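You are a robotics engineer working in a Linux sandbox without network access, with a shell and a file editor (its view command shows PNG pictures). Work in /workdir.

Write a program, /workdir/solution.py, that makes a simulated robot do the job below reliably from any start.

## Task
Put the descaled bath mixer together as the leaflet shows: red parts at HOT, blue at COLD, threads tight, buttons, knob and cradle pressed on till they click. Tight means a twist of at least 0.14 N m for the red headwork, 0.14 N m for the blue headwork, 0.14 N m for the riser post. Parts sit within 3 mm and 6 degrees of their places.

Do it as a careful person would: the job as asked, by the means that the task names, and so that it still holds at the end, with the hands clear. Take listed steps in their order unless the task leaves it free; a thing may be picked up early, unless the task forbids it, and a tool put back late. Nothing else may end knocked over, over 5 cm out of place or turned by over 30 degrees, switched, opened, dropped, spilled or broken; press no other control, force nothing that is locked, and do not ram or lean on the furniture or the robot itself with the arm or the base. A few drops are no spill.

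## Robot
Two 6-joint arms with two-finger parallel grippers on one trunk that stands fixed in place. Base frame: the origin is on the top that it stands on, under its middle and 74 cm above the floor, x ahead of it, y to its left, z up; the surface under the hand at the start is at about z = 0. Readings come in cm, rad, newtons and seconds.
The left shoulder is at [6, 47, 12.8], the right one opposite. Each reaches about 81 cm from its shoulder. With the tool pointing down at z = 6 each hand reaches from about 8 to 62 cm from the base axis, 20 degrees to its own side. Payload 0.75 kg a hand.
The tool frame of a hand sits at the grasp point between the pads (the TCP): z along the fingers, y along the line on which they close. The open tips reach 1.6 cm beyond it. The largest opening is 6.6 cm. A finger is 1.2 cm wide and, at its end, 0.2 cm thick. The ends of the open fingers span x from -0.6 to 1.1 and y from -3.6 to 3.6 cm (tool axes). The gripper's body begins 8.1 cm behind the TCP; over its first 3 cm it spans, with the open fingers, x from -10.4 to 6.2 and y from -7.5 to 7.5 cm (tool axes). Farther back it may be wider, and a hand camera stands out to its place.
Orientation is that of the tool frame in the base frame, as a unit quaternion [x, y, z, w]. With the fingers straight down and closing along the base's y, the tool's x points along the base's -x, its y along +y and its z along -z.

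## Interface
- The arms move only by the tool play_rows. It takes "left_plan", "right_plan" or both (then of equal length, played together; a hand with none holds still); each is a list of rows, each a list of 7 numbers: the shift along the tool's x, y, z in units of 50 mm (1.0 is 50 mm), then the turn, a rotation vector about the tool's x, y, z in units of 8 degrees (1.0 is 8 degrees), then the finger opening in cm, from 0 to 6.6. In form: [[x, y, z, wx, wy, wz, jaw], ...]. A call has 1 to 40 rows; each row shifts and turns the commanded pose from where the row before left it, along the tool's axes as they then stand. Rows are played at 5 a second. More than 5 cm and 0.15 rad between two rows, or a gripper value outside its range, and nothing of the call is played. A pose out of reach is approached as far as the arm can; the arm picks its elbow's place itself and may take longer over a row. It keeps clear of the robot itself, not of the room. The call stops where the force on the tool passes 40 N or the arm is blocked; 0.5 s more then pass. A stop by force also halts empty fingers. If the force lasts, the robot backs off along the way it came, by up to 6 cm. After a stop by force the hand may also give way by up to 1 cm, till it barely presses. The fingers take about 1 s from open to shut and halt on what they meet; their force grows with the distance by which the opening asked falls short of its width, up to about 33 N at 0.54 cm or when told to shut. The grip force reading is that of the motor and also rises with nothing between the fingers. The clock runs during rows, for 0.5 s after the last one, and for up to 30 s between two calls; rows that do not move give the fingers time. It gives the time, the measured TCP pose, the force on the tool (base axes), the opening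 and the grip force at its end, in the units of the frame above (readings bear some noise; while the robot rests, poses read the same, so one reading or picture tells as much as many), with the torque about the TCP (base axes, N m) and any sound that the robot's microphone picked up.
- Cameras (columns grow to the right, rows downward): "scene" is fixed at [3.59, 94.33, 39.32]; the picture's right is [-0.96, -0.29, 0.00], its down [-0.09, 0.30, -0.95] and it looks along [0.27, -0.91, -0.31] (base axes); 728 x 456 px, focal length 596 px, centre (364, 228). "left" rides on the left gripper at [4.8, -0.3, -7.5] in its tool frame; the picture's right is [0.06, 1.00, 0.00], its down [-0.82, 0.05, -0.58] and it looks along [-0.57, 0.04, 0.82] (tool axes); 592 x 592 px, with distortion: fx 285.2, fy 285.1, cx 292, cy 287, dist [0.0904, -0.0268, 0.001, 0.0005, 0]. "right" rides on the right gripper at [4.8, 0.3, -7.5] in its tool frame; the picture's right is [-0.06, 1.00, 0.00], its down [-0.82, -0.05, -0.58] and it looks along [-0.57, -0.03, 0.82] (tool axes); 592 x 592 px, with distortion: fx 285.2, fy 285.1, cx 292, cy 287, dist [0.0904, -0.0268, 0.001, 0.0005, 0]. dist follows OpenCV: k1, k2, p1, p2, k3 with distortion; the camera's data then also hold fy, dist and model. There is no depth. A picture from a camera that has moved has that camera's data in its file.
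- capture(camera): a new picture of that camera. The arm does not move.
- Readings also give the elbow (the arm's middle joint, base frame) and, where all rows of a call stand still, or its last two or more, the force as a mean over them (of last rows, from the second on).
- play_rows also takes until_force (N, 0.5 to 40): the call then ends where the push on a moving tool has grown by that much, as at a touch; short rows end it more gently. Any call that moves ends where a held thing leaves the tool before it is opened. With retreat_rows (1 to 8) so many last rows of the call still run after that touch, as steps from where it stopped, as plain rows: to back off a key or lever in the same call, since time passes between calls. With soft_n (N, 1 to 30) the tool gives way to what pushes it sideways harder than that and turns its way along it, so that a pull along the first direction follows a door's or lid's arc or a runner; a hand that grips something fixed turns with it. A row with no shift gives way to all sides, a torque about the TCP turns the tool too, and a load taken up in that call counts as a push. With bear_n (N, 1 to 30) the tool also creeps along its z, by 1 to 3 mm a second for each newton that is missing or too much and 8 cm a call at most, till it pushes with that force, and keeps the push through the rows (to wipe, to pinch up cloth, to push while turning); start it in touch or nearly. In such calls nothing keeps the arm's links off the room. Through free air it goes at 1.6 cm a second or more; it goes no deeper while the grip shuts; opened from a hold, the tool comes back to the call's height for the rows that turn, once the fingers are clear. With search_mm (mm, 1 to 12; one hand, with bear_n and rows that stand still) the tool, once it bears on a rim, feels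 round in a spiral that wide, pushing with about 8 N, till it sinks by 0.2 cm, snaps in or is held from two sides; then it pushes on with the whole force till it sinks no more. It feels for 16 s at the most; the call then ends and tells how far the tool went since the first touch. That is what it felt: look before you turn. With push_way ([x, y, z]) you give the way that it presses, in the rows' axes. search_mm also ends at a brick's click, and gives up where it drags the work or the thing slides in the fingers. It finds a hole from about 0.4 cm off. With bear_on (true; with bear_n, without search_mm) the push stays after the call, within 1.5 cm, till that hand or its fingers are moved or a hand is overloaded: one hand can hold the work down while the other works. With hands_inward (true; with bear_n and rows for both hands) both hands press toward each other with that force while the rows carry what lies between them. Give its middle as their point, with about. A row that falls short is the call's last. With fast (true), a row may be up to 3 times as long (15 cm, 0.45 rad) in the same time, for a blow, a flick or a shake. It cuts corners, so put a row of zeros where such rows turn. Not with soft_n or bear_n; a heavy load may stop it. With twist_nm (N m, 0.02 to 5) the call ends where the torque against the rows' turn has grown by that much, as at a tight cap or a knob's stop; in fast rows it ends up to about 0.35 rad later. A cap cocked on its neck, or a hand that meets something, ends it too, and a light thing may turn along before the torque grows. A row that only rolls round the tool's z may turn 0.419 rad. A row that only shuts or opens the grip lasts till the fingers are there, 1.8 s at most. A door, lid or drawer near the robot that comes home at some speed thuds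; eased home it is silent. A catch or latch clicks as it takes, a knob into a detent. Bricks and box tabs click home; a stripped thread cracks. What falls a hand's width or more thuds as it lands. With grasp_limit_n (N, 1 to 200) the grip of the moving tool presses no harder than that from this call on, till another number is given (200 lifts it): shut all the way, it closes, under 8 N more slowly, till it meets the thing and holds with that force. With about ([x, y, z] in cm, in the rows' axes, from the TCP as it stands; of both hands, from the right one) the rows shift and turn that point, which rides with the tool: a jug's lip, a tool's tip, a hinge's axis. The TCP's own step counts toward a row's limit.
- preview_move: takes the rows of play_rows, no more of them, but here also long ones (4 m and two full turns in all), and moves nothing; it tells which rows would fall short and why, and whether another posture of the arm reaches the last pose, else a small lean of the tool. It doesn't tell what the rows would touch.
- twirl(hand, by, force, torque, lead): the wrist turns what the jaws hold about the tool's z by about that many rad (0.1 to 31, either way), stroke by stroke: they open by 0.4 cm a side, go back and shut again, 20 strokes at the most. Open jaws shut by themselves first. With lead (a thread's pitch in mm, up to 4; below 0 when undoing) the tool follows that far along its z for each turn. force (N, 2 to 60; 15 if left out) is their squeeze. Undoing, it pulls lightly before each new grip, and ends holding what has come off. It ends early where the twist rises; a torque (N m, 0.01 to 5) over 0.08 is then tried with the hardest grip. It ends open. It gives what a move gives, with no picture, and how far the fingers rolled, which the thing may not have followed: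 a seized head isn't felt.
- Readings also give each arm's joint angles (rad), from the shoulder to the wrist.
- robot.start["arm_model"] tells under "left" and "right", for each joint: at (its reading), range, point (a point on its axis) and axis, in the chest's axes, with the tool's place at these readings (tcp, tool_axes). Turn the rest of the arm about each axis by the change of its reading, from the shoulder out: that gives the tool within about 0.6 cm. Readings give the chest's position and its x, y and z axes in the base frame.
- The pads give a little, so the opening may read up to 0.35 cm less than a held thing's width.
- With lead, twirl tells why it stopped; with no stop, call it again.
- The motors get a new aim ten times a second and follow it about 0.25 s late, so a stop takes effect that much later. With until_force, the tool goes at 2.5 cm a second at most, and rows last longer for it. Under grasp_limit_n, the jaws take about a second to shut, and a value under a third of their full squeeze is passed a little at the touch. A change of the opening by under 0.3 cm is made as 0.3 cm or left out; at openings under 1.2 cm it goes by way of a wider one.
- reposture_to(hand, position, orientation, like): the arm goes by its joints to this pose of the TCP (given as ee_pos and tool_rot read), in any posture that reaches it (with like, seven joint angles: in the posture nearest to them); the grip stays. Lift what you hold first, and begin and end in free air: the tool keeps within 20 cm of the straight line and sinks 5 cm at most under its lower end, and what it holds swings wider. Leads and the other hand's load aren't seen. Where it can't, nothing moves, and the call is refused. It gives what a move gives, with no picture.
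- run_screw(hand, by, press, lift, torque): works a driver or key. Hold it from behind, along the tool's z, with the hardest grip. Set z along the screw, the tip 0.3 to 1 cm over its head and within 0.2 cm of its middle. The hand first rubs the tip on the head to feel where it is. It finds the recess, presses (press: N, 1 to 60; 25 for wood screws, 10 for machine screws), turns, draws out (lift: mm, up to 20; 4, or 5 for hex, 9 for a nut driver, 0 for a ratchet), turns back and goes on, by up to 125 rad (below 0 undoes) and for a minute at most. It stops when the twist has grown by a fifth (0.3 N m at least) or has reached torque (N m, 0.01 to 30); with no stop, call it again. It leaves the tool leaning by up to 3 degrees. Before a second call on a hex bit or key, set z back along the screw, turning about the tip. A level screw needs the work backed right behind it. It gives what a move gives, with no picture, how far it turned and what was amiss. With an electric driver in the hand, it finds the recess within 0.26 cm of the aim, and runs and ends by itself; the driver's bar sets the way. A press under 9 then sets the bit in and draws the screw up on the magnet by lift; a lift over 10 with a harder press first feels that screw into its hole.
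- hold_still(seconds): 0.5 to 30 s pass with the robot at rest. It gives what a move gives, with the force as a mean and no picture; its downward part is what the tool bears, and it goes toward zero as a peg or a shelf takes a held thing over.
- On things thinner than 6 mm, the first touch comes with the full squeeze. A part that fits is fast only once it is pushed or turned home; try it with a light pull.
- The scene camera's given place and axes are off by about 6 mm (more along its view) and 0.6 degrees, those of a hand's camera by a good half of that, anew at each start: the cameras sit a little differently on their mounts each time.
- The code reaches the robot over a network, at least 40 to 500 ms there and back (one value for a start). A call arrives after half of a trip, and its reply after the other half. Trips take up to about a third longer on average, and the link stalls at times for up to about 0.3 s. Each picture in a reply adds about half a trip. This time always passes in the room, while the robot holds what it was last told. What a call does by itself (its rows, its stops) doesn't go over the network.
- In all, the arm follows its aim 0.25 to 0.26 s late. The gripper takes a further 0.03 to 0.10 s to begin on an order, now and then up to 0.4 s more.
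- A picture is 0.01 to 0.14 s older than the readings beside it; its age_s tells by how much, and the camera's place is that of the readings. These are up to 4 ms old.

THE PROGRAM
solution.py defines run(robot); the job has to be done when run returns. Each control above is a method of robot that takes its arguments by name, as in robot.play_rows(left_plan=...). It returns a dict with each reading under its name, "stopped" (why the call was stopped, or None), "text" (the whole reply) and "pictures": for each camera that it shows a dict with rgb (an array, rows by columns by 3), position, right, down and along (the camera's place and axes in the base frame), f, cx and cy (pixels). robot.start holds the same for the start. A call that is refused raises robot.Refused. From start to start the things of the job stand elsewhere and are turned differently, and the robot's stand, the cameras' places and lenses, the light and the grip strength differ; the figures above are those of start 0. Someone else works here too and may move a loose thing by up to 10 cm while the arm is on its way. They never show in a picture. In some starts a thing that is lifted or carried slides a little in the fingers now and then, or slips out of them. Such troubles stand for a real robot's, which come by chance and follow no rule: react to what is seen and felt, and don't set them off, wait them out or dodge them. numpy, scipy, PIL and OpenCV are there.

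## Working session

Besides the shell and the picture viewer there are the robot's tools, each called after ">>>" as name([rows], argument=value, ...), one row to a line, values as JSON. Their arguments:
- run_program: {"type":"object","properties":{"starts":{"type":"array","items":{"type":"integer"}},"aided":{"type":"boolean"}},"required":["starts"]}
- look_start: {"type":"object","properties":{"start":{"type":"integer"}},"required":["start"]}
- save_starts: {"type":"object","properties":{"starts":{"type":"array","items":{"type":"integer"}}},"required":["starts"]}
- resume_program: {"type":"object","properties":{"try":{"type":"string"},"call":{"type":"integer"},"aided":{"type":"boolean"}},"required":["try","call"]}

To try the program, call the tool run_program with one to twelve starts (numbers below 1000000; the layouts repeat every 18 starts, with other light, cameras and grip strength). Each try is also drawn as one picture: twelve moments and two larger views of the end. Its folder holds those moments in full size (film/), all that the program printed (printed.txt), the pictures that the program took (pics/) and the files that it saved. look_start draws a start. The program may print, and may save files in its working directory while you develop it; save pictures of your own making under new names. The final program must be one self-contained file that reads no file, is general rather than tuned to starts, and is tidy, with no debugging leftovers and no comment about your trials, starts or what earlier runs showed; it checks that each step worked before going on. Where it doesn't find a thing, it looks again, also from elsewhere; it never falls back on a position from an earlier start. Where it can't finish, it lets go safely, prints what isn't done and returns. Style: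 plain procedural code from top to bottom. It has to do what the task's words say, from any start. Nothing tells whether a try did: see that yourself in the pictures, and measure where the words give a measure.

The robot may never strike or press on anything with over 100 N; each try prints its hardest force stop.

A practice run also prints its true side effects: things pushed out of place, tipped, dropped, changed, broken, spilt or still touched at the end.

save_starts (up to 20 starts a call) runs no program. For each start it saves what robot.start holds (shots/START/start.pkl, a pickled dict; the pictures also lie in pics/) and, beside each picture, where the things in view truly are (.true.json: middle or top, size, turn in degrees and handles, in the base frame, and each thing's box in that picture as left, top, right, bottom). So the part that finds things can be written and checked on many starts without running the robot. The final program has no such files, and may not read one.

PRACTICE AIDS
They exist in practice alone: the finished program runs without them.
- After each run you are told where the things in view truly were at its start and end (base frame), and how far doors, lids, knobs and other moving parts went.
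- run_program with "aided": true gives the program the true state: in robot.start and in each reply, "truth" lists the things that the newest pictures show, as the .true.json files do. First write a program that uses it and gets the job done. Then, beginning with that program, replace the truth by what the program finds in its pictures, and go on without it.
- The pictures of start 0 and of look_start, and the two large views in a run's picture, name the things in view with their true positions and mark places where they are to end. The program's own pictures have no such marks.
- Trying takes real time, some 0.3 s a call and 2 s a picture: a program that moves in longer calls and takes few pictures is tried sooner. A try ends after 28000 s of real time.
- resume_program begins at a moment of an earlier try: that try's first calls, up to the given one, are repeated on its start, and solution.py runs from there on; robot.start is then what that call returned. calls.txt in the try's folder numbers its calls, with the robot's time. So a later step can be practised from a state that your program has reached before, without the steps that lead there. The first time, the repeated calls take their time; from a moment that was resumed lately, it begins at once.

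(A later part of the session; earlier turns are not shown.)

View /workdir/v/a.png

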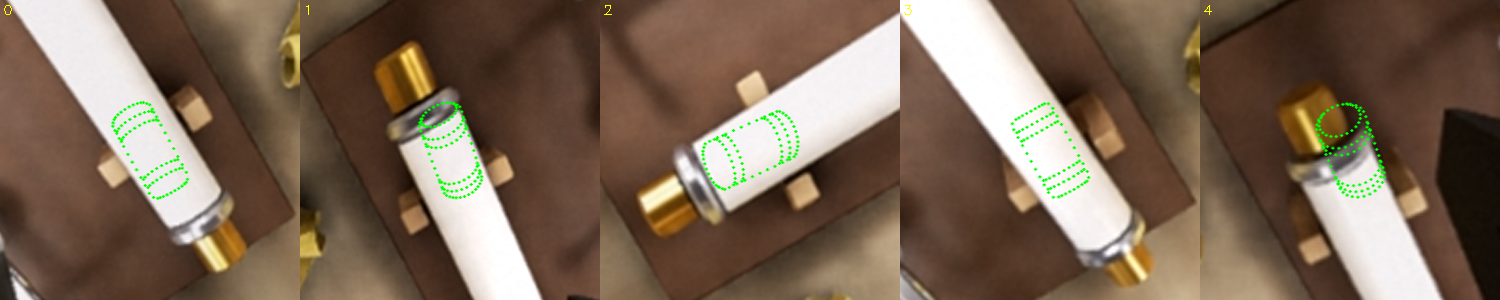

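```bash
cd /workdir && wc -l src/*.py solution.py && cat src/p6_find.py
```

```text
   202 src/p1_arm.py
   175 src/p2_motion.py
   217 src/p3_calib.py
   167 src/p4_shapes.py
   178 src/p5_fit.py
   357 src/p6_find.py
   356 src/p7_plan.py
   230 src/p8_see.py
   523 src/p9_job.py
  2361 solution.py
  4766 total


# ---------------------------------------------------------------- finding things
# Colours are taken relative to the table's, as log red/green, log blue/green and log brightness.
# For each stuff: their means, their spreads and their correlations.

COLOURS = (((0.16, -0.57, -0.52), (0.134, 0.358, 0.45), (-0.85, -0.92, 0.78)),
           ((-0.05, 0.17, -0.19), (0.045, 0.056, 0.33), (-0.79, -0.45, 0.21)),
           ((1.01, 0.06, -0.63), (0.397, 0.102, 0.39), (-0.29, -0.82, 0.59)),
           ((-0.55, 0.76, -0.58), (0.252, 0.189, 0.35), (-0.81, 0.20, -0.58)),
           ((-0.08, 0.18, 0.26), (0.037, 0.049, 0.17), (-0.86, -0.73, 0.73)),
           ((0.01, -0.01, -0.05), (0.039, 0.048, 0.19), (-0.83, -0.71, 0.67)),
           ((0.24, -0.10, -0.75), (0.045, 0.055, 0.26), (-0.85, -0.53, 0.47)),
           ((-0.02, 0.16, -2.22), (0.123, 0.150, 0.81), (-0.67, -0.08, -0.10)))
GROUND = BORE
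CELL = 0.4
TABLE = vec(4, -58), vec(58, 58)

# For each kind of thing: its shape, how often it repeats round its axis (0: round), the tilts at which it rests.
KINDS = {
    "pegged mat": (pegged_mat_shape(), 1, (0,)),
    "blocked mat": (blocked_mat_shape(), 1, (0,)),
    "mixer": (mixer_shape(), 1, (0,)),
    "piston": (piston_shape(), 0, (0, 90)),
    "jumper": (jumper_shape(), 0, (0, 104)),
    "red headwork": (headwork_shape(RED), 6, (0, 90, 100)),
    "blue headwork": (headwork_shape(BLUE), 6, (0, 90, 100)),
    "shroud": (shroud_shape(), 0, (0, 96, 180)),
    "handle": (handle_shape(), 4, (0, 180)),
    "knob": (knob_shape(), 0, (0, 90, 180)),
    "red button": (button_shape(RED), 0, (0, 90, 180)),
    "blue button": (button_shape(BLUE), 0, (0, 90, 180)),
    "riser": (riser_shape(), 0, (0, 96)),
    "cradle": (cradle_shape(), 2, (0, 75, 180)),
    "handset": (handset_shape(), 1, (0, 60, -60))}
SLABS = ("pegged mat", "blocked mat", "mixer")
THINGS = []


def new_thing(kind, pose):
    return {"kind": kind, "shape": KINDS[kind][0], "pose": pose}


def points_of(thing):
    return carry(thing["pose"], thing["shape"]["centres"])


def size_of(thing):
    return norm(thing["shape"]["centres"]).max()


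def middle_of(thing):
    points = points_of(thing)
    return (points.min(0) + points.max(0)) / 2


def ground_height(points, margin=0.0):
    """The height of the table, mat or board under each point."""
    height = np.zeros(points.shape[:-1])
    for thing in THINGS:
        if thing["kind"] in SLABS:
            slab = thing["shape"]["quads"][thing["shape"]["slab"]].reshape(-1, 3)
            p = local(thing["pose"], points)[..., :2]
            inside = ((p > slab.min(0)[:2] - margin) & (p < slab.max(0)[:2] + margin)).all(-1)
            height = np.maximum(height, inside * slab[:, 2].max())
    return height


def find_leaflet():
    """Stands a wall where most of the points seen high over the table lie in one leaning plane."""
    cloud = JOB["cloud"][(JOB["cloud"][:, 2] > 3) & (norm(JOB["cloud"]) < 90)]
    if len(cloud) < 20:
        return
    a, b, c = cloud[np.random.default_rng(0).integers(len(cloud), size=(3, 500))]
    normals = unit(np.cross(b - a, c - a))
    on = (abs(normals @ cloud.T - (normals * a).sum(1, keepdims=True)) < 0.4) & (abs(normals[:, 2:] - 0.45) < 0.4)
    sheet = cloud[on[on.sum(1).argmax()]]
    if len(sheet) < 20:
        return
    normal = np.linalg.svd(sheet - sheet.mean(0))[2][2]
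    normal *= np.sign(normal[2])
    R = rot_z(np.arctan2(-normal[1], -normal[0]))
    lean = np.arcsin(normal[2])
    low, high = np.percentile(sheet @ R[:, 1], (2, 98)) + vec(-5, 5)
    wall = moved(block((0, low, 0), (0.5, high, 29), WHITE, 0.5), (np.zeros(3), rot_y(lean)))
    shape = joined(wall, block((0.5, low, 0), (18, high, 1), WHITE, 0.5))
    THINGS.append({"kind": "leaflet", "shape": shape, "pose": (-R[:, 0] * (sheet.mean(0) @ normal) / np.cos(lean), R)})


def tints(rgb):
    return np.log(rgb + np.float32(6)) @ np.float32([[1, 0, 1 / 3], [-1, -1, 1 / 3], [0, 1, 1 / 3]])


def learn_table_colour(hand, views):
    grid = np.mgrid[16:42, -50:51, 0:1].reshape(3, -1).T
    seen = []
    for view in views:
        pixels = project(view, local(view["camera"], grid))[0]
        seen.append(tints(pick(view["rgb"], pixels[pick(clear_pixels(view), pixels)])))
    seen = np.vstack(seen)
    ARM[hand]["wood"] = np.median(seen[seen[:, 2] > np.median(seen[:, 2])], 0)


def chances(view):
    """For each pixel of the halved picture, how well it goes with each stuff and with the ground."""
    if "chances" not in view:
        colours = tints(cv2.pyrDown(view["rgb"])) - ARM[view["hand"]]["wood"]
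        odds = []
        for mean, spread, (ab, ac, bc) in COLOURS:
            cov = np.array([[1, ab, ac], [ab, 1, bc], [ac, bc, 1]]) * np.outer(spread, spread)
            miss = (colours - np.float32(mean)) @ np.float32(np.linalg.cholesky(np.linalg.inv(cov)))
            odds.append((1 + (miss ** 2).sum(-1) / 5) ** -4 / np.sqrt(np.linalg.det(cov)))
        p = np.dstack(odds + [odds[WOOD] + odds[MAT]]) / sum(odds)[..., None]
        p[..., CHROME] += 0.7 * p[..., WHITE]
        p[..., WHITE] += 0.3 * p[..., CHROME]
        view["chances"] = np.uint8(255 * np.minimum(p, 1))
    return view["chances"]


def gather_evidence(views, low, high):
    """For each cell of a box over the table, the chances of each stuff, as a mean over the pictures.

    Pixels that show a known thing count little, and as ground.
    """
    axes = [np.arange(a, b, CELL, dtype=np.float32) for a, b in zip(low, high)]
    plane = np.dstack(np.meshgrid(*axes, [0], indexing="ij"))
    total = np.zeros((32,) + plane.shape[:2] + (GROUND + 1,), np.float32)
    count = np.full(total.shape[:3], 0.1, np.float32)
    for view in views:
        known = cv2.dilate(np.uint8(view["depth"] < 1e3), np.ones((5, 5), np.uint8))
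        worth = clear_pixels(view) * np.float32(1 - 0.75 * known)
        image = np.where(known[::2, ::2, None], np.uint8(255 * (np.arange(GROUND + 1) == GROUND)), chances(view))
        for level in range(len(total)):
            seen = local(view["camera"], plane + UP * level * CELL)
            pixels = project(view, seen)[0]
            weight = np.float32(pick(worth, pixels) * np.minimum(1, (27 / norm(seen)) ** 4))
            total[level] += weight[..., None] * cv2.remap(image, np.float32(pixels / 2), None, cv2.INTER_LINEAR)
            count[level] += weight
    return np.uint8(total / count[..., None]), plane


def telling(shape, R):
    """How much the colour of each quad tells; steep chrome mirrors the table."""
    level = shape["normals"] @ R[2] > 0.65
    return np.where(level, vec(1, 1, 1, 1, 1, 0, 1, 1, 0)[shape["stuff"]], vec(1, 0.05, 1, 1, 1, 0, 1, 0, 0)[shape["stuff"]])


def sample(weights, count):
    return np.searchsorted(np.cumsum(weights) / weights.sum(), (np.arange(count) + 0.5) / count)


def resting_origin(shape, R):
    """Where a shape's origin is when it rests in this turn with its middle over the frame's origin."""
    points = shape["centres"] @ R.T
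    return -np.r_[(points.min(0) + points.max(0))[:2] / 2, (shape["quads"] @ R[2]).min()]


def template(shape, R):
    """For a shape resting in this turn: its origin, and the cells (level, x, y, stuff) on it and round it."""
    points, normals, origin = shape["centres"] @ R.T, shape["normals"] @ R.T, resting_origin(shape, R)
    stuff, up = shape["stuff"], normals[:, 2]
    weights = shape["areas"] * telling(shape, R) * np.maximum(up + 0.3, 0) * shape["open"]
    body = sample(weights / np.sqrt(np.bincount(stuff, weights) + 0.1)[stuff], 120)
    outer = shape["open"] & (up > -0.5) & ((up < 0.5) | (stuff != MAT)) & (stuff != WOOD)
    halo = sample(shape["areas"] * outer, 80)
    spots = np.vstack([points[body], points[halo] + 0.8 * normals[halo]]) + origin
    stuff = np.r_[stuff[body], np.full(len(halo), WOOD if MAT in stuff else GROUND)]
    return origin, np.c_[np.int32(np.round(np.maximum(spots[:, 2], 0) / CELL)), np.int32(np.round(spots[:, :2] / CELL)), stuff]


def resting_turns(kind):
    shape, repeats, tilts = KINDS[kind]
    turns = []
    for tilt in tilts:
        R = rot_x(np.radians(tilt))
        span = 2 * np.pi if tilt % 180 else 2 * np.pi / repeats if repeats else 0
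        step = min(0.5, 1.5 / np.ptp(shape["centres"] @ R.T, axis=0)[:2].max())
        yaws = np.arange(-0.7, 0.7, step) if "mat" in kind else np.linspace(0, span, int(span / step) + 1, endpoint=False)
        turns += [rot_z(yaw) @ R for yaw in yaws]
    return np.array(turns)


def likely_poses(kind, volume, plane):
    """Yields, place after place, the poses at which the evidence looks most like this kind of thing."""
    shape = KINDS[kind][0]
    stuffs = [s for s in set(shape["stuff"]) if s not in (WOOD, BORE)]
    levels = 8 + int(shape["centres"][:, 2].max() / CELL)
    signs = cv2.blur(np.float32(volume[:levels, :, :, stuffs].sum(-1).max(0)), (3, 3))
    floor = ground_height(plane)
    known = [thing for thing in THINGS if "mat" not in thing["kind"]]
    if known and kind not in SLABS:
        signs *= solid(known).query(plane + UP * (floor[..., None] + 1), distance_upper_bound=1)[0] > 0.6
    xs, ys = np.nonzero(signs > 50)
    levels = np.int32(floor[xs, ys] / CELL + 0.5)
    turns, steps = resting_turns(kind), np.array(volume.strides)
    templates = [template(shape, R) for R in turns]
    scores = np.zeros((len(turns), len(xs)))
    for k, (_, cells) in enumerate(templates):
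        seen = volume.take((np.c_[levels, xs, ys] @ steps[:3])[:, None] + cells @ steps, mode="clip")
        groups = np.float32(cells[:, 3:] == np.unique(cells[:, 3]))
        scores[k] = np.exp(np.log(seen @ groups / groups.sum(0) / 255 + 0.02) @ groups.mean(0))
    ways = turns[:, :, [2, 0] if KINDS[kind][1] in (1, 2) else [2]]
    while len(xs) and scores.max() > 0:
        best, n = scores.max(), scores.max(0).argmax()
        close = np.hypot(xs - xs[n], ys - ys[n]) * CELL < 2
        here, poses = scores * close, []
        here[turns[:, 2, 2] > 0.99] *= best / max(here[turns[:, 2, 2] > 0.99].max(), 1e-9)
        while len(poses) < 6 and here.max() > 0.7 * best:
            k, n = np.unravel_index(here.argmax(), here.shape)
            poses.append((plane[xs[n], ys[n]] + UP * levels[n] * CELL + templates[k][0], turns[k]))
            dbg("likely", kind, poses[-1][0], turns[k][:, 2], here[k, n], level=3)  #DEV
            here[(ways * ways[k]).sum(1).min(1) > 0.95] = 0
            here[abs(turns[:, 2, 2] - turns[k, 2, 2]) < 0.01] *= 0.95
        scores[:, close] = 0
        yield poses


def tipped_poses(thing):
    """The poses in which a thing that is at the edge of a mat may lean off it."""
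    middle, ring = middle_of(thing), np.c_[circle(24), np.zeros(24)]
    slope = ground_height(middle + 2.5 * ring) @ ring
    turns = [rot(tilt * np.cross(unit(slope), UP)) @ levelled(thing["pose"][1]) for tilt in (0.3, 0.5)]
    return [(np.r_[middle[:2], z] + resting_origin(thing["shape"], R), R) for R in turns for z in (0, 0.4)
            if norm(slope) > 1 and thing["kind"] not in SLABS]


def best_views(thing, views, count):
    """The pictures that show the most of a thing."""
    points = points_of(thing)[::9]
    worth = []
    for view in views:
        pixels = project(view, local(view["camera"], points))[0]
        worth.append(pick(clear_pixels(view), pixels).mean() ** 2 / norm(points.mean(0) - view["camera"][0]))
    return [views[k] for k in np.argsort(worth)[::-1][:count] if worth[k] > 0.1 * max(worth)]


def colour_match(thing, views):
    """How far the pixels that a thing would cover have its colours."""
    shape = thing["shape"]
    stuff, worth = shape["stuff"], telling(shape, thing["pose"][1])
    quads, seen = [np.zeros(0, int)], [np.zeros(0)]
    for view in views:
        image, _, depths = draw(view, shape, thing["pose"])
        image = (image * clear_pixels(view) * (depths[image] < view.get("depth", 1e3) + 0.3))[::2, ::2]
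        quads.append(image[image > 0] - 1)
        seen.append(chances(view)[image > 0, stuff[quads[-1]]] / 255)
    quads = np.concatenate(quads)
    counts = np.bincount(stuff[quads], worth[quads], BORE + 1)
    means = np.bincount(stuff[quads], worth[quads] * np.concatenate(seen), BORE + 1) / (counts + 1e-9)
    vague = np.isin(np.arange(BORE + 1), (CHROME, BLACK))
    doubt = np.maximum(1 - means / np.where(vague, 0.4, 0.55), 0) * counts / (counts + np.where(vague, 60, 15))
    return np.prod(1 - np.where(np.arange(BORE + 1) == BLACK, 0.3, 0.8) * doubt)


def settle(thing, views, spread, reaches, count=6):
    """Fits a thing to the pictures and judges how well it matches them."""
    views = best_views(thing, views, count)
    thing["pose"], edges = fit(thing["shape"], thing["pose"], views, spread, reaches)
    colours = 1 if "mat" in thing["kind"] else colour_match(thing, views)
    thing.update(edges=edges, match=edges * colours)
    thing["detail"] = edges, colours, len(views)  #DEV
    return thing


def likeliest(guesses):
    return max(guesses, key=lambda guess: guess["match"] - guess.get("doubt", 0))


def knob_way_round(thing, views):
    """A knob's two ends differ by little but the bore; where that shows at the other one, it is taken end for end."""
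    length, rings, wrong = thing["shape"]["centres"][:, 2].max(), np.vstack([0.12 * circle(8), 0.6 * circle(8)]), 0
    for view, (height, way) in product(best_views(thing, views, 8), ((0, -1), (length, 1))):
        end = carry(thing["pose"], np.c_[rings, np.full(16, height)])
        pixels = project(view, local(view["camera"], end))[0]
        if way * unit(view["camera"][0] - end[0]) @ thing["pose"][1][:, 2] > 0.35 and pick(clear_pixels(view), pixels).all():
            centre, rim = np.median(tints(pick(view["rgb"], pixels))[:, 2].reshape(2, 8), 1)
            wrong += way * np.clip(rim - centre - 0.2, -0.1, 0.3)
    dbg("knob end", wrong)  #DEV
    if wrong <= 0:
        return thing["pose"]
    turned = dict(thing, pose=chain(thing["pose"], (length * UP, rot_y(np.pi))))
    return settle(turned, views, [0.3] * 3 + [0.15] * 3, (0.35, 0.2, 0.1), 10)["pose"]


def handle_way_round(thing, views):
    """A level handle's two sides differ by little but the height of its spokes; in doubt it is taken as upright."""
    middle, (x, y, _) = carry(thing["pose"], UP), thing["pose"][1][:, 0]
    turns = [rot_z(np.arctan2(y, x)) @ rot_x(tilt) for tilt in (0, np.pi)]
    sides = [dict(thing, pose=(middle - R[:, 2], R), doubt=doubt) for R, doubt in zip(turns, (0, 0.01))]
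    return likeliest(settle(side, views, [0.3] * 3 + [0.003, 0.003, 0.1], (0.35, 0.2, 0.1), 10) for side in sides)["pose"]


def right_way_round(thing, views):
    if thing["kind"] == "knob":
        thing["pose"] = knob_way_round(thing, views)
    if thing["kind"] == "handle" and abs(thing["pose"][1][2, 2]) > 0.995 and thing["pose"][0][2] < 6:
        thing["pose"] = handle_way_round(thing, views)
    return thing


def solid(things):
    """A search tree of the things' points that stand above the ground."""
    return cKDTree(np.vstack([points_of(thing)[~thing["shape"]["slab"]] for thing in things]))


def overlap(a, b):
    if (a["kind"] in SLABS) != (b["kind"] in SLABS) and "mixer" not in (a["kind"], b["kind"]):
        return False
    small, large = sorted((a, b), key=lambda thing: thing["shape"]["areas"].sum())
    return np.median(cKDTree(points_of(large)).query(points_of(small)[::5])[0]) < (3 if "mat" in a["kind"] else 0.55)


def find(kinds, views, low, high, least=0.42):
    """Looks for one thing of each kind listed and adds those found to THINGS; gives the kinds not found."""
    wanted, guesses = list(kinds), []

    def accept(thing, match):
        taken = any(overlap(thing, other) for other in THINGS)
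        dbg("guess", thing["kind"], middle_of(thing), thing["match"], np.array(thing["detail"]), taken, level=3)  #DEV
        if thing["kind"] in wanted and thing["match"] > match and not taken:
            wanted.remove(thing["kind"])
            THINGS.append(right_way_round(settle(thing, views, [0.3] * 3 + [0.15] * 3, (0.2, 0.1), 10), views))

    for places, sure in ((2, 0.6), (5, 0.58), (20, 0.55), (60, 0.5)):
        if not wanted:
            break
        views = [behind(view, [thing for thing in THINGS if thing["kind"] in KINDS]) for view in views]
        volume, plane = gather_evidence([behind(view, THINGS) for view in views], low, high)
        for kind in sorted(set(wanted), key=lambda kind: (-KINDS[kind][0]["areas"].sum(), kind)):
            tilt = 0.02 if kind in SLABS else 0.25
            manner = views, [0.6] * 3 + [tilt, tilt, 0.2], (0.7, 0.35, 0.15), 5
            for _, poses in zip(range(places + wanted.count(kind)), likely_poses(kind, volume, plane)):
                best = likeliest(settle(new_thing(kind, pose), *manner) for pose in poses)
                if best["match"] > 0.3:
                    raised = [shifted(pose, 0.5 * UP) for pose in poses if best["match"] < sure]
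                    best = likeliest([best] + [settle(new_thing(kind, pose), *manner) for pose in tipped_poses(best) + raised])
                guesses.append(best)
                accept(best, sure)
                if kind not in wanted:
                    break
    for thing in sorted(guesses, key=lambda thing: -thing["match"]):
        accept(thing, least)
    return wanted


def level_world(views):
    """Corrects the calibrated frame so that the mats and the board lie at height zero."""
    feet = np.vstack([carry(thing["pose"], vec((-7, 0, 0), (7, 0, 0))) for thing in THINGS if thing["kind"] in SLABS])
    firm = np.vstack([np.c_[feet[:, :2], np.ones(len(feet))], 5 * EYE[:2]])
    a, b, c = np.linalg.lstsq(firm, np.r_[feet[:, 2], 0, 0], rcond=None)[0]
    dbg("level", a, b, c, feet[:, 2] - firm[:-2] @ vec(a, b, c))  #DEV
    JOB["level"] = -c * UP, swing(unit(vec(-a, -b, 1)), UP)
    for thing in THINGS:
        thing["pose"] = chain(JOB["level"], thing["pose"])
    for view in views:
        view["camera"] = chain(JOB["level"], view["camera"])
    JOB["cloud"] = carry(JOB["level"], JOB["cloud"])
```

```bash
cd /workdir && cat src/p8_see.py
```

```text
# ---------------------------------------------------------------- keeping track of things

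def set_on_ground(thing):
    """Lets a thing that is seen at the ground touch it; tells whether it stands upright there, and makes that exact."""
    position, R = thing["pose"]
    floor = ground_height(position) * (thing["kind"] not in SLABS)
    if angle(R[:, 2], UP) < 0.1 and abs(position[2] - floor) < 0.25:
        thing["pose"] = np.r_[position[:2], floor], levelled(R)
        return True
    corners = carry(thing["pose"], thing["shape"]["quads"][:, 0])
    least, most = [(corners[:, 2] - ground_height(corners, margin)).min() for margin in (0.3, -0.3)]
    if thing["kind"] not in SLABS and least < 0.35 and most > -0.5:
        thing["pose"] = shifted(thing["pose"], -np.clip(0, least, most) * UP)
    return False


def spread_about(pose, point, spread):
    """The covariance of a pose that shifts and turns by about this much round a point."""
    A = lever(pose[0] - point)
    return A @ np.diag(np.square(spread)) @ A.T


def near(thing, distance):
    """The other things that come this close to one."""
    middle = middle_of(thing)
    return [other for other in all_but(thing) if other["kind"] in KINDS and norm(points_of(other) - middle).min() < distance]


def held_pose(hand):
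    return chain(tool(hand), inverse(ARM[hand]["grip"]))


def outline_support(view, shape, pose):
    """How much of a shape's outline shows in a picture, and how much of it is found; edges that coincide count once."""
    _, middles, across, lengths = outline_points(view, shape, pose)
    if len(middles) < 8:
        return 0.0, 0.0
    peaks, apart = edge_peaks(view["rgb"], middles, across, 4), middles[:, None] - middles
    abreast = abs((apart[..., ::-1] * vec(1, -1) * across[:, None]).sum(-1)) <= np.maximum(lengths[:, None], lengths) / 2
    close = np.exp(-0.5 * ((apart * across[:, None]).sum(-1) / 2.5) ** 2)
    worth = np.minimum(lengths, 8) / 8 / (abreast * close).sum(1)
    trust = np.mean([weigh_peaks(*peaks, 0 * lengths, np.full(len(lengths), width))[1] for width in (0.7, 1.2)], 0)
    return worth.sum(), worth @ trust


def sight_held(hand, view):
    """Fits the held part to a picture, in the tool's frame, and blanks it out there.  It may have slid or swung."""
    arm = ARM[hand]
    inside = dict(view, clear=clear_pixels(view), camera=camera_mount(hand))
    shape, pose = arm["held"]["shape"], inverse(arm["grip"])

    def slid(shift, turn, spread, reaches):
        start = shifted(turned_about(pose, PAD, rot_y(turn)), shift)
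        return fit(shape, start, [inside], spread_about(start, PAD, spread), reaches)[0]

    def merit(seen):
        shown, found = outline_support(inside, shape, seen)
        change = min(norm(carry(seen, local(pose, PAD)) - PAD) / 0.5 + abs(gap(seen, pose)[4]) / 0.3, 2)
        doubt = (0.03 * (seen is not fits[0]) + 0.035 * change) * (1 + 12 / expected)
        return found / max(shown, expected) * colour_match(dict(arm["held"], pose=seen), [inside]) - doubt

    firm, loose = (0.12, 0.03, 0.1, 0.015, 0.06, 0.05), (0.25, 0.03, 0.25, 0.03, 0.15, 0.08)
    shifts, down = vec((0, 0, 0), (0.3, 0, 0), (-0.3, 0, 0), (0, 0, 0.35), (0, 0, -0.35)), unit(-tool(hand)[1][2] * vec(1, 0, 1))
    turns = np.arange(-2, 3) * min(0.2, 0.3 / norm(carry(pose, shape["centres"]) - PAD).max())
    fits = [slid(0, 0, firm, (0.36, 0.15, 0.08))]
    fits += [slid(shift, turn, firm, (0.25, 0.12, 0.08)) for shift, turn in product(shifts, turns)]
    fits += [slid(shift, turn, loose, (0.6, 0.3, 0.15, 0.08)) for shift, turn in product(2 * shifts, (0, -0.35, 0.35))]
    fits += [slid(drop * down, 0, loose, (0.4, 0.2, 0.08)) for drop in (1.1, 1.6, 2.1, 2.6)]
    expected = max(outline_support(inside, shape, fits[0])[0], 1)
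    seen = max(fits, key=merit)
    dbg("held", gap(seen, pose) * vec(10, 10, 10, 57, 57, 57), vec(merit(seen), merit(fits[0]), expected), [k for k, f in enumerate(fits) if f is seen])  #DEV
    show(inside, dict(arm["held"], pose=seen), "held")  #DEV
    arm["grip"] = inverse(seen)
    view["clear"] = inside["clear"] & (draw(inside, shape, seen)[0] == 0)


def sight_mixer(view, anew=True):
    """Fits the mixer to a picture; where it is not about where it was, it is looked for."""
    thing = mixer()
    view, before = behind(view, near(thing, 12)), thing["pose"]
    if len(outline_points(view, thing["shape"], before)[0]) < 40:
        return
    prior = (before[0] * vec(1, 1, 0), levelled(before[1])) if anew else before
    ahead = carry(view["camera"], 12 * UP)
    spread = spread_about(prior, ahead, vec(0.25, 0.25, 0.12, 0.004, 0.004, 0.01) * (1 if anew else 0.4))
    pose, edges = fit(thing["shape"], prior, [view], spread, (0.5, 0.2, 0.08) if anew else (0.25, 0.12, 0.08), shake=0.005)
    if edges < 0.5:
        spread = spread_about(prior, ahead, (1, 1, 0.12, 0.004, 0.004, 0.08))
        wide = fit(thing["shape"], prior, [view], spread, (1.5, 0.8, 0.4, 0.2, 0.08), shake=0.005)
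        pose, edges = wide if wide[1] > edges + 0.05 else (pose, edges)
    dbg("mixer", gap(pose, before) * vec(10, 10, 10, 57, 57, 57), edges)  #DEV
    show(view, dict(thing, pose=pose), "mixer")  #DEV
    if edges < (0.33 if thing.pop("just found", False) else 0.42):
        thing["lost"] = True
        raise Setback("the mixer is not where it was")
    thing["pose"] = pose


def sight_part(thing, view, guesses, spread):
    """Fits a loose part to a picture from each of these poses; where none suits, it is looked for."""
    view = behind(view, near(thing, 6))
    seen = likeliest(settle(dict(thing, pose=pose), [view], spread, (1.6 * spread[0], 0.2, 0.1)) for pose in guesses)
    dbg("part", thing["kind"], gap(seen["pose"], guesses[0]) * vec(10, 10, 10, 57, 57, 57), np.array(seen["detail"]))  #DEV
    show(view, seen, "part")  #DEV
    if max(seen["match"], seen["edges"] - 0.2) < (0.3 if thing.pop("just found", False) else 0.41):
        thing["lost"] = True
        raise Setback(f"the {thing['kind']} is not where it was")
    thing["pose"] = seen["pose"]


def sight_loose(thing, view):
    tilt = 0.01 if set_on_ground(thing) else min(0.06, 0.25 / size_of(thing))
    sight_part(thing, view, [thing["pose"]], [0.3, 0.3, 0.08, tilt, tilt, 0.1])


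def look_from(hand, choices):
    """Takes a picture from the first of each list of tool poses that the arm reaches with room to spare."""
    work_with(hand)
    views, tree, held = [], solid(all_but(ARM[hand]["held"])), ARM[hand]["held"]
    for poses in choices:
        for lift, pose in product((0, 4, 8, -3), poses):
            pose = shifted(pose, lift * UP)
            if strain(hand, pose) < np.inf and crowding([pose, shifted(pose, (-9 if held else -3) * UP)], OPEN, tree) < 0.1:
                travel(hand, pose, None if held else OPEN)
                views.append(look(hand))
                if held:
                    sight_held(hand, views[-1])
                break
    return views


def free_hands():
    """The hands that can look round: the one that holds a part, or else both."""
    return [hand for hand in HANDS if ARM[hand]["held"]] or HANDS


def look_round(spot):
    """Pictures of a spot from four sides."""
    hand = min(free_hands(), key=lambda hand: norm(spot - ARM[hand]["shoulder"]))
    way, above = spot - ARM[hand]["shoulder"], max(27 - spot[2], 16)
    stances = (0.38, 0), (0.66, 0.25), (0.95, 0.5), (1.3, 0.75), (0.1, -0.2)
    return look_from(hand, [[camera_at(hand, spot + above * (rot_z(yaw) @ vec(-back, 0, 1)), yaw, lean)
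                             for yaw, (back, lean) in product(np.arctan2(way[1], way[0]) + np.radians(sides), stances)]
                            for sides in ((-75, -50), (-20,), (20,), (75, 50))])


def look_all_over():
    """Pictures of the whole table, from other places each time."""
    JOB["searches"] += 1
    shift = rot_z(2.4 * JOB["searches"]) @ vec(4, 0, -2)
    return [view for hand in free_hands() for view in look_from(hand, [[shifted(pose, shift)] for pose in survey_poses(hand)])]


def lined_up(views):
    """The views, with their cameras so placed that they agree on where the mixer is."""
    cameras = []
    for view in views:
        sight_mixer(view)
        cameras.append(chain(inverse(mixer()["pose"]), view["camera"]))
    return [dict(view, camera=chain(mixer()["pose"], camera)) for view, camera in zip(views, cameras)]


def lookalikes(thing, views, low, high, least=0.42):
    """A list of what looks most like a thing in a part of the table; empty where nothing does."""
    THINGS[:] = all_but(thing)
    found = [] if not views or find([thing["kind"]], views, low, high, least) else [THINGS.pop()]
    THINGS.append(thing)
    return found


def find_again(thing):
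    """Looks for a thing round where it was last known, then all over the table."""
    kind, spot, (position, R) = thing["kind"], middle_of(thing), thing["pose"]
    on_mixer = position[2] > 6 and norm((position - mixer()["pose"][0])[:2]) < 12
    views = lined_up(look_round(spot)) if on_mixer else look_round(spot)
    hidden = [behind(view, near(thing, 6)) for view in views]
    tilt, drops = (0.01, [0]) if kind == "mixer" else (0.25, np.arange(0, min(spot[2], 4), 0.7))
    spins = np.arange(0.2, 2 * np.pi / KINDS[kind][1], 0.2) if on_mixer and KINDS[kind][1] else []
    leans = [k * min(0.35, 1.5 / size_of(thing)) * np.r_[way, 0] for k in (1, 2) for way in circle(6) if kind != "mixer"]
    guesses = [dict(thing, pose=(position - drop * UP, R)) for drop in drops]
    guesses += [dict(thing, pose=(position, R @ rot_z(spin))) for spin in spins]
    guesses += [dict(thing, pose=turned_about(thing["pose"], spot, rot(lean)), doubt=0.03) for lean in leans]
    seen = likeliest(settle(guess, hidden, [0.6] * 3 + [tilt, tilt, 0.2], (0.7, 0.35, 0.15)) for guess in guesses)
    seen = right_way_round(seen, hidden)
    dbg("AGAIN", kind, len(views), seen["pose"][0] - thing["pose"][0], np.array(seen["detail"]))  #DEV
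    reach = (14 if seen["match"] < 0.52 else 3) + norm(points_of(thing) - spot).max()
    seen = likeliest([seen] + lookalikes(thing, views, spot[:2] - reach, spot[:2] + reach, 0.48))
    if seen["match"] < 0.42:
        seen = likeliest([seen] + lookalikes(thing, views + look_all_over(), *TABLE))
    dbg("FOUND", kind, middle_of(seen), np.degrees(angle(seen["pose"][1][:, 2], UP)), seen["match"])  #DEV
    if seen["match"] < 0.42 and kind != "mixer":
        THINGS[:] = all_but(thing)
        return
    for other in [other for other in THINGS if kind == "mixer" and other["pose"][0][2] > 6]:
        other["pose"] = chain(seen["pose"], chain(inverse(thing["pose"]), other["pose"]))
    thing.update({"pose": seen["pose"], "lost": seen["match"] < 0.42, "just found": True})
    set_on_ground(thing)


def survey():
    """Calibrates the arms and finds the things on the table; tells whether the mixer is among them."""
    views = []
    for shift in (vec(0, 0, 0), vec(-3, 2, 2)):
        for hand in HANDS:
            work_with(hand)
            for pose in survey_poses(hand):
                follow(hand, joint_line(hand, ARM[hand]["q"], solve(hand, shifted(pose, shift))), OPEN, rest=0)
                views.append(look(hand))
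        support = calibrate(views)
        dbg("support", support)  #DEV
        for hand in HANDS:
            learn_table_colour(hand, [view for view in views if view["hand"] == hand])
        THINGS.clear()
        if np.median(support) > 30 and not find(SLABS, views, *TABLE):
            break
    if not any(thing["kind"] == "mixer" for thing in THINGS):
        return False
    level_world(views)
    find_leaflet()
    foot = joined(lathe([(10.5, 0, BLACK), (9, 7, BLACK), (5, 8, BLACK), (5, 17, BLACK), (0, 17)], ORIGIN, circle(48), 1))
    THINGS.extend({"kind": "arm", "shape": foot, "pose": (ARM[hand]["shoulder"] * vec(1, 1, 0), EYE)} for hand in HANDS)
    missing = find({tuple(step["place"]): step["kind"] for step in STEPS}.values(), views, *TABLE)
    dbg("missing", missing)  #DEV
    if missing:
        find(missing, views + look_all_over(), *TABLE)
    for thing in THINGS:
        set_on_ground(thing)
    return True
```

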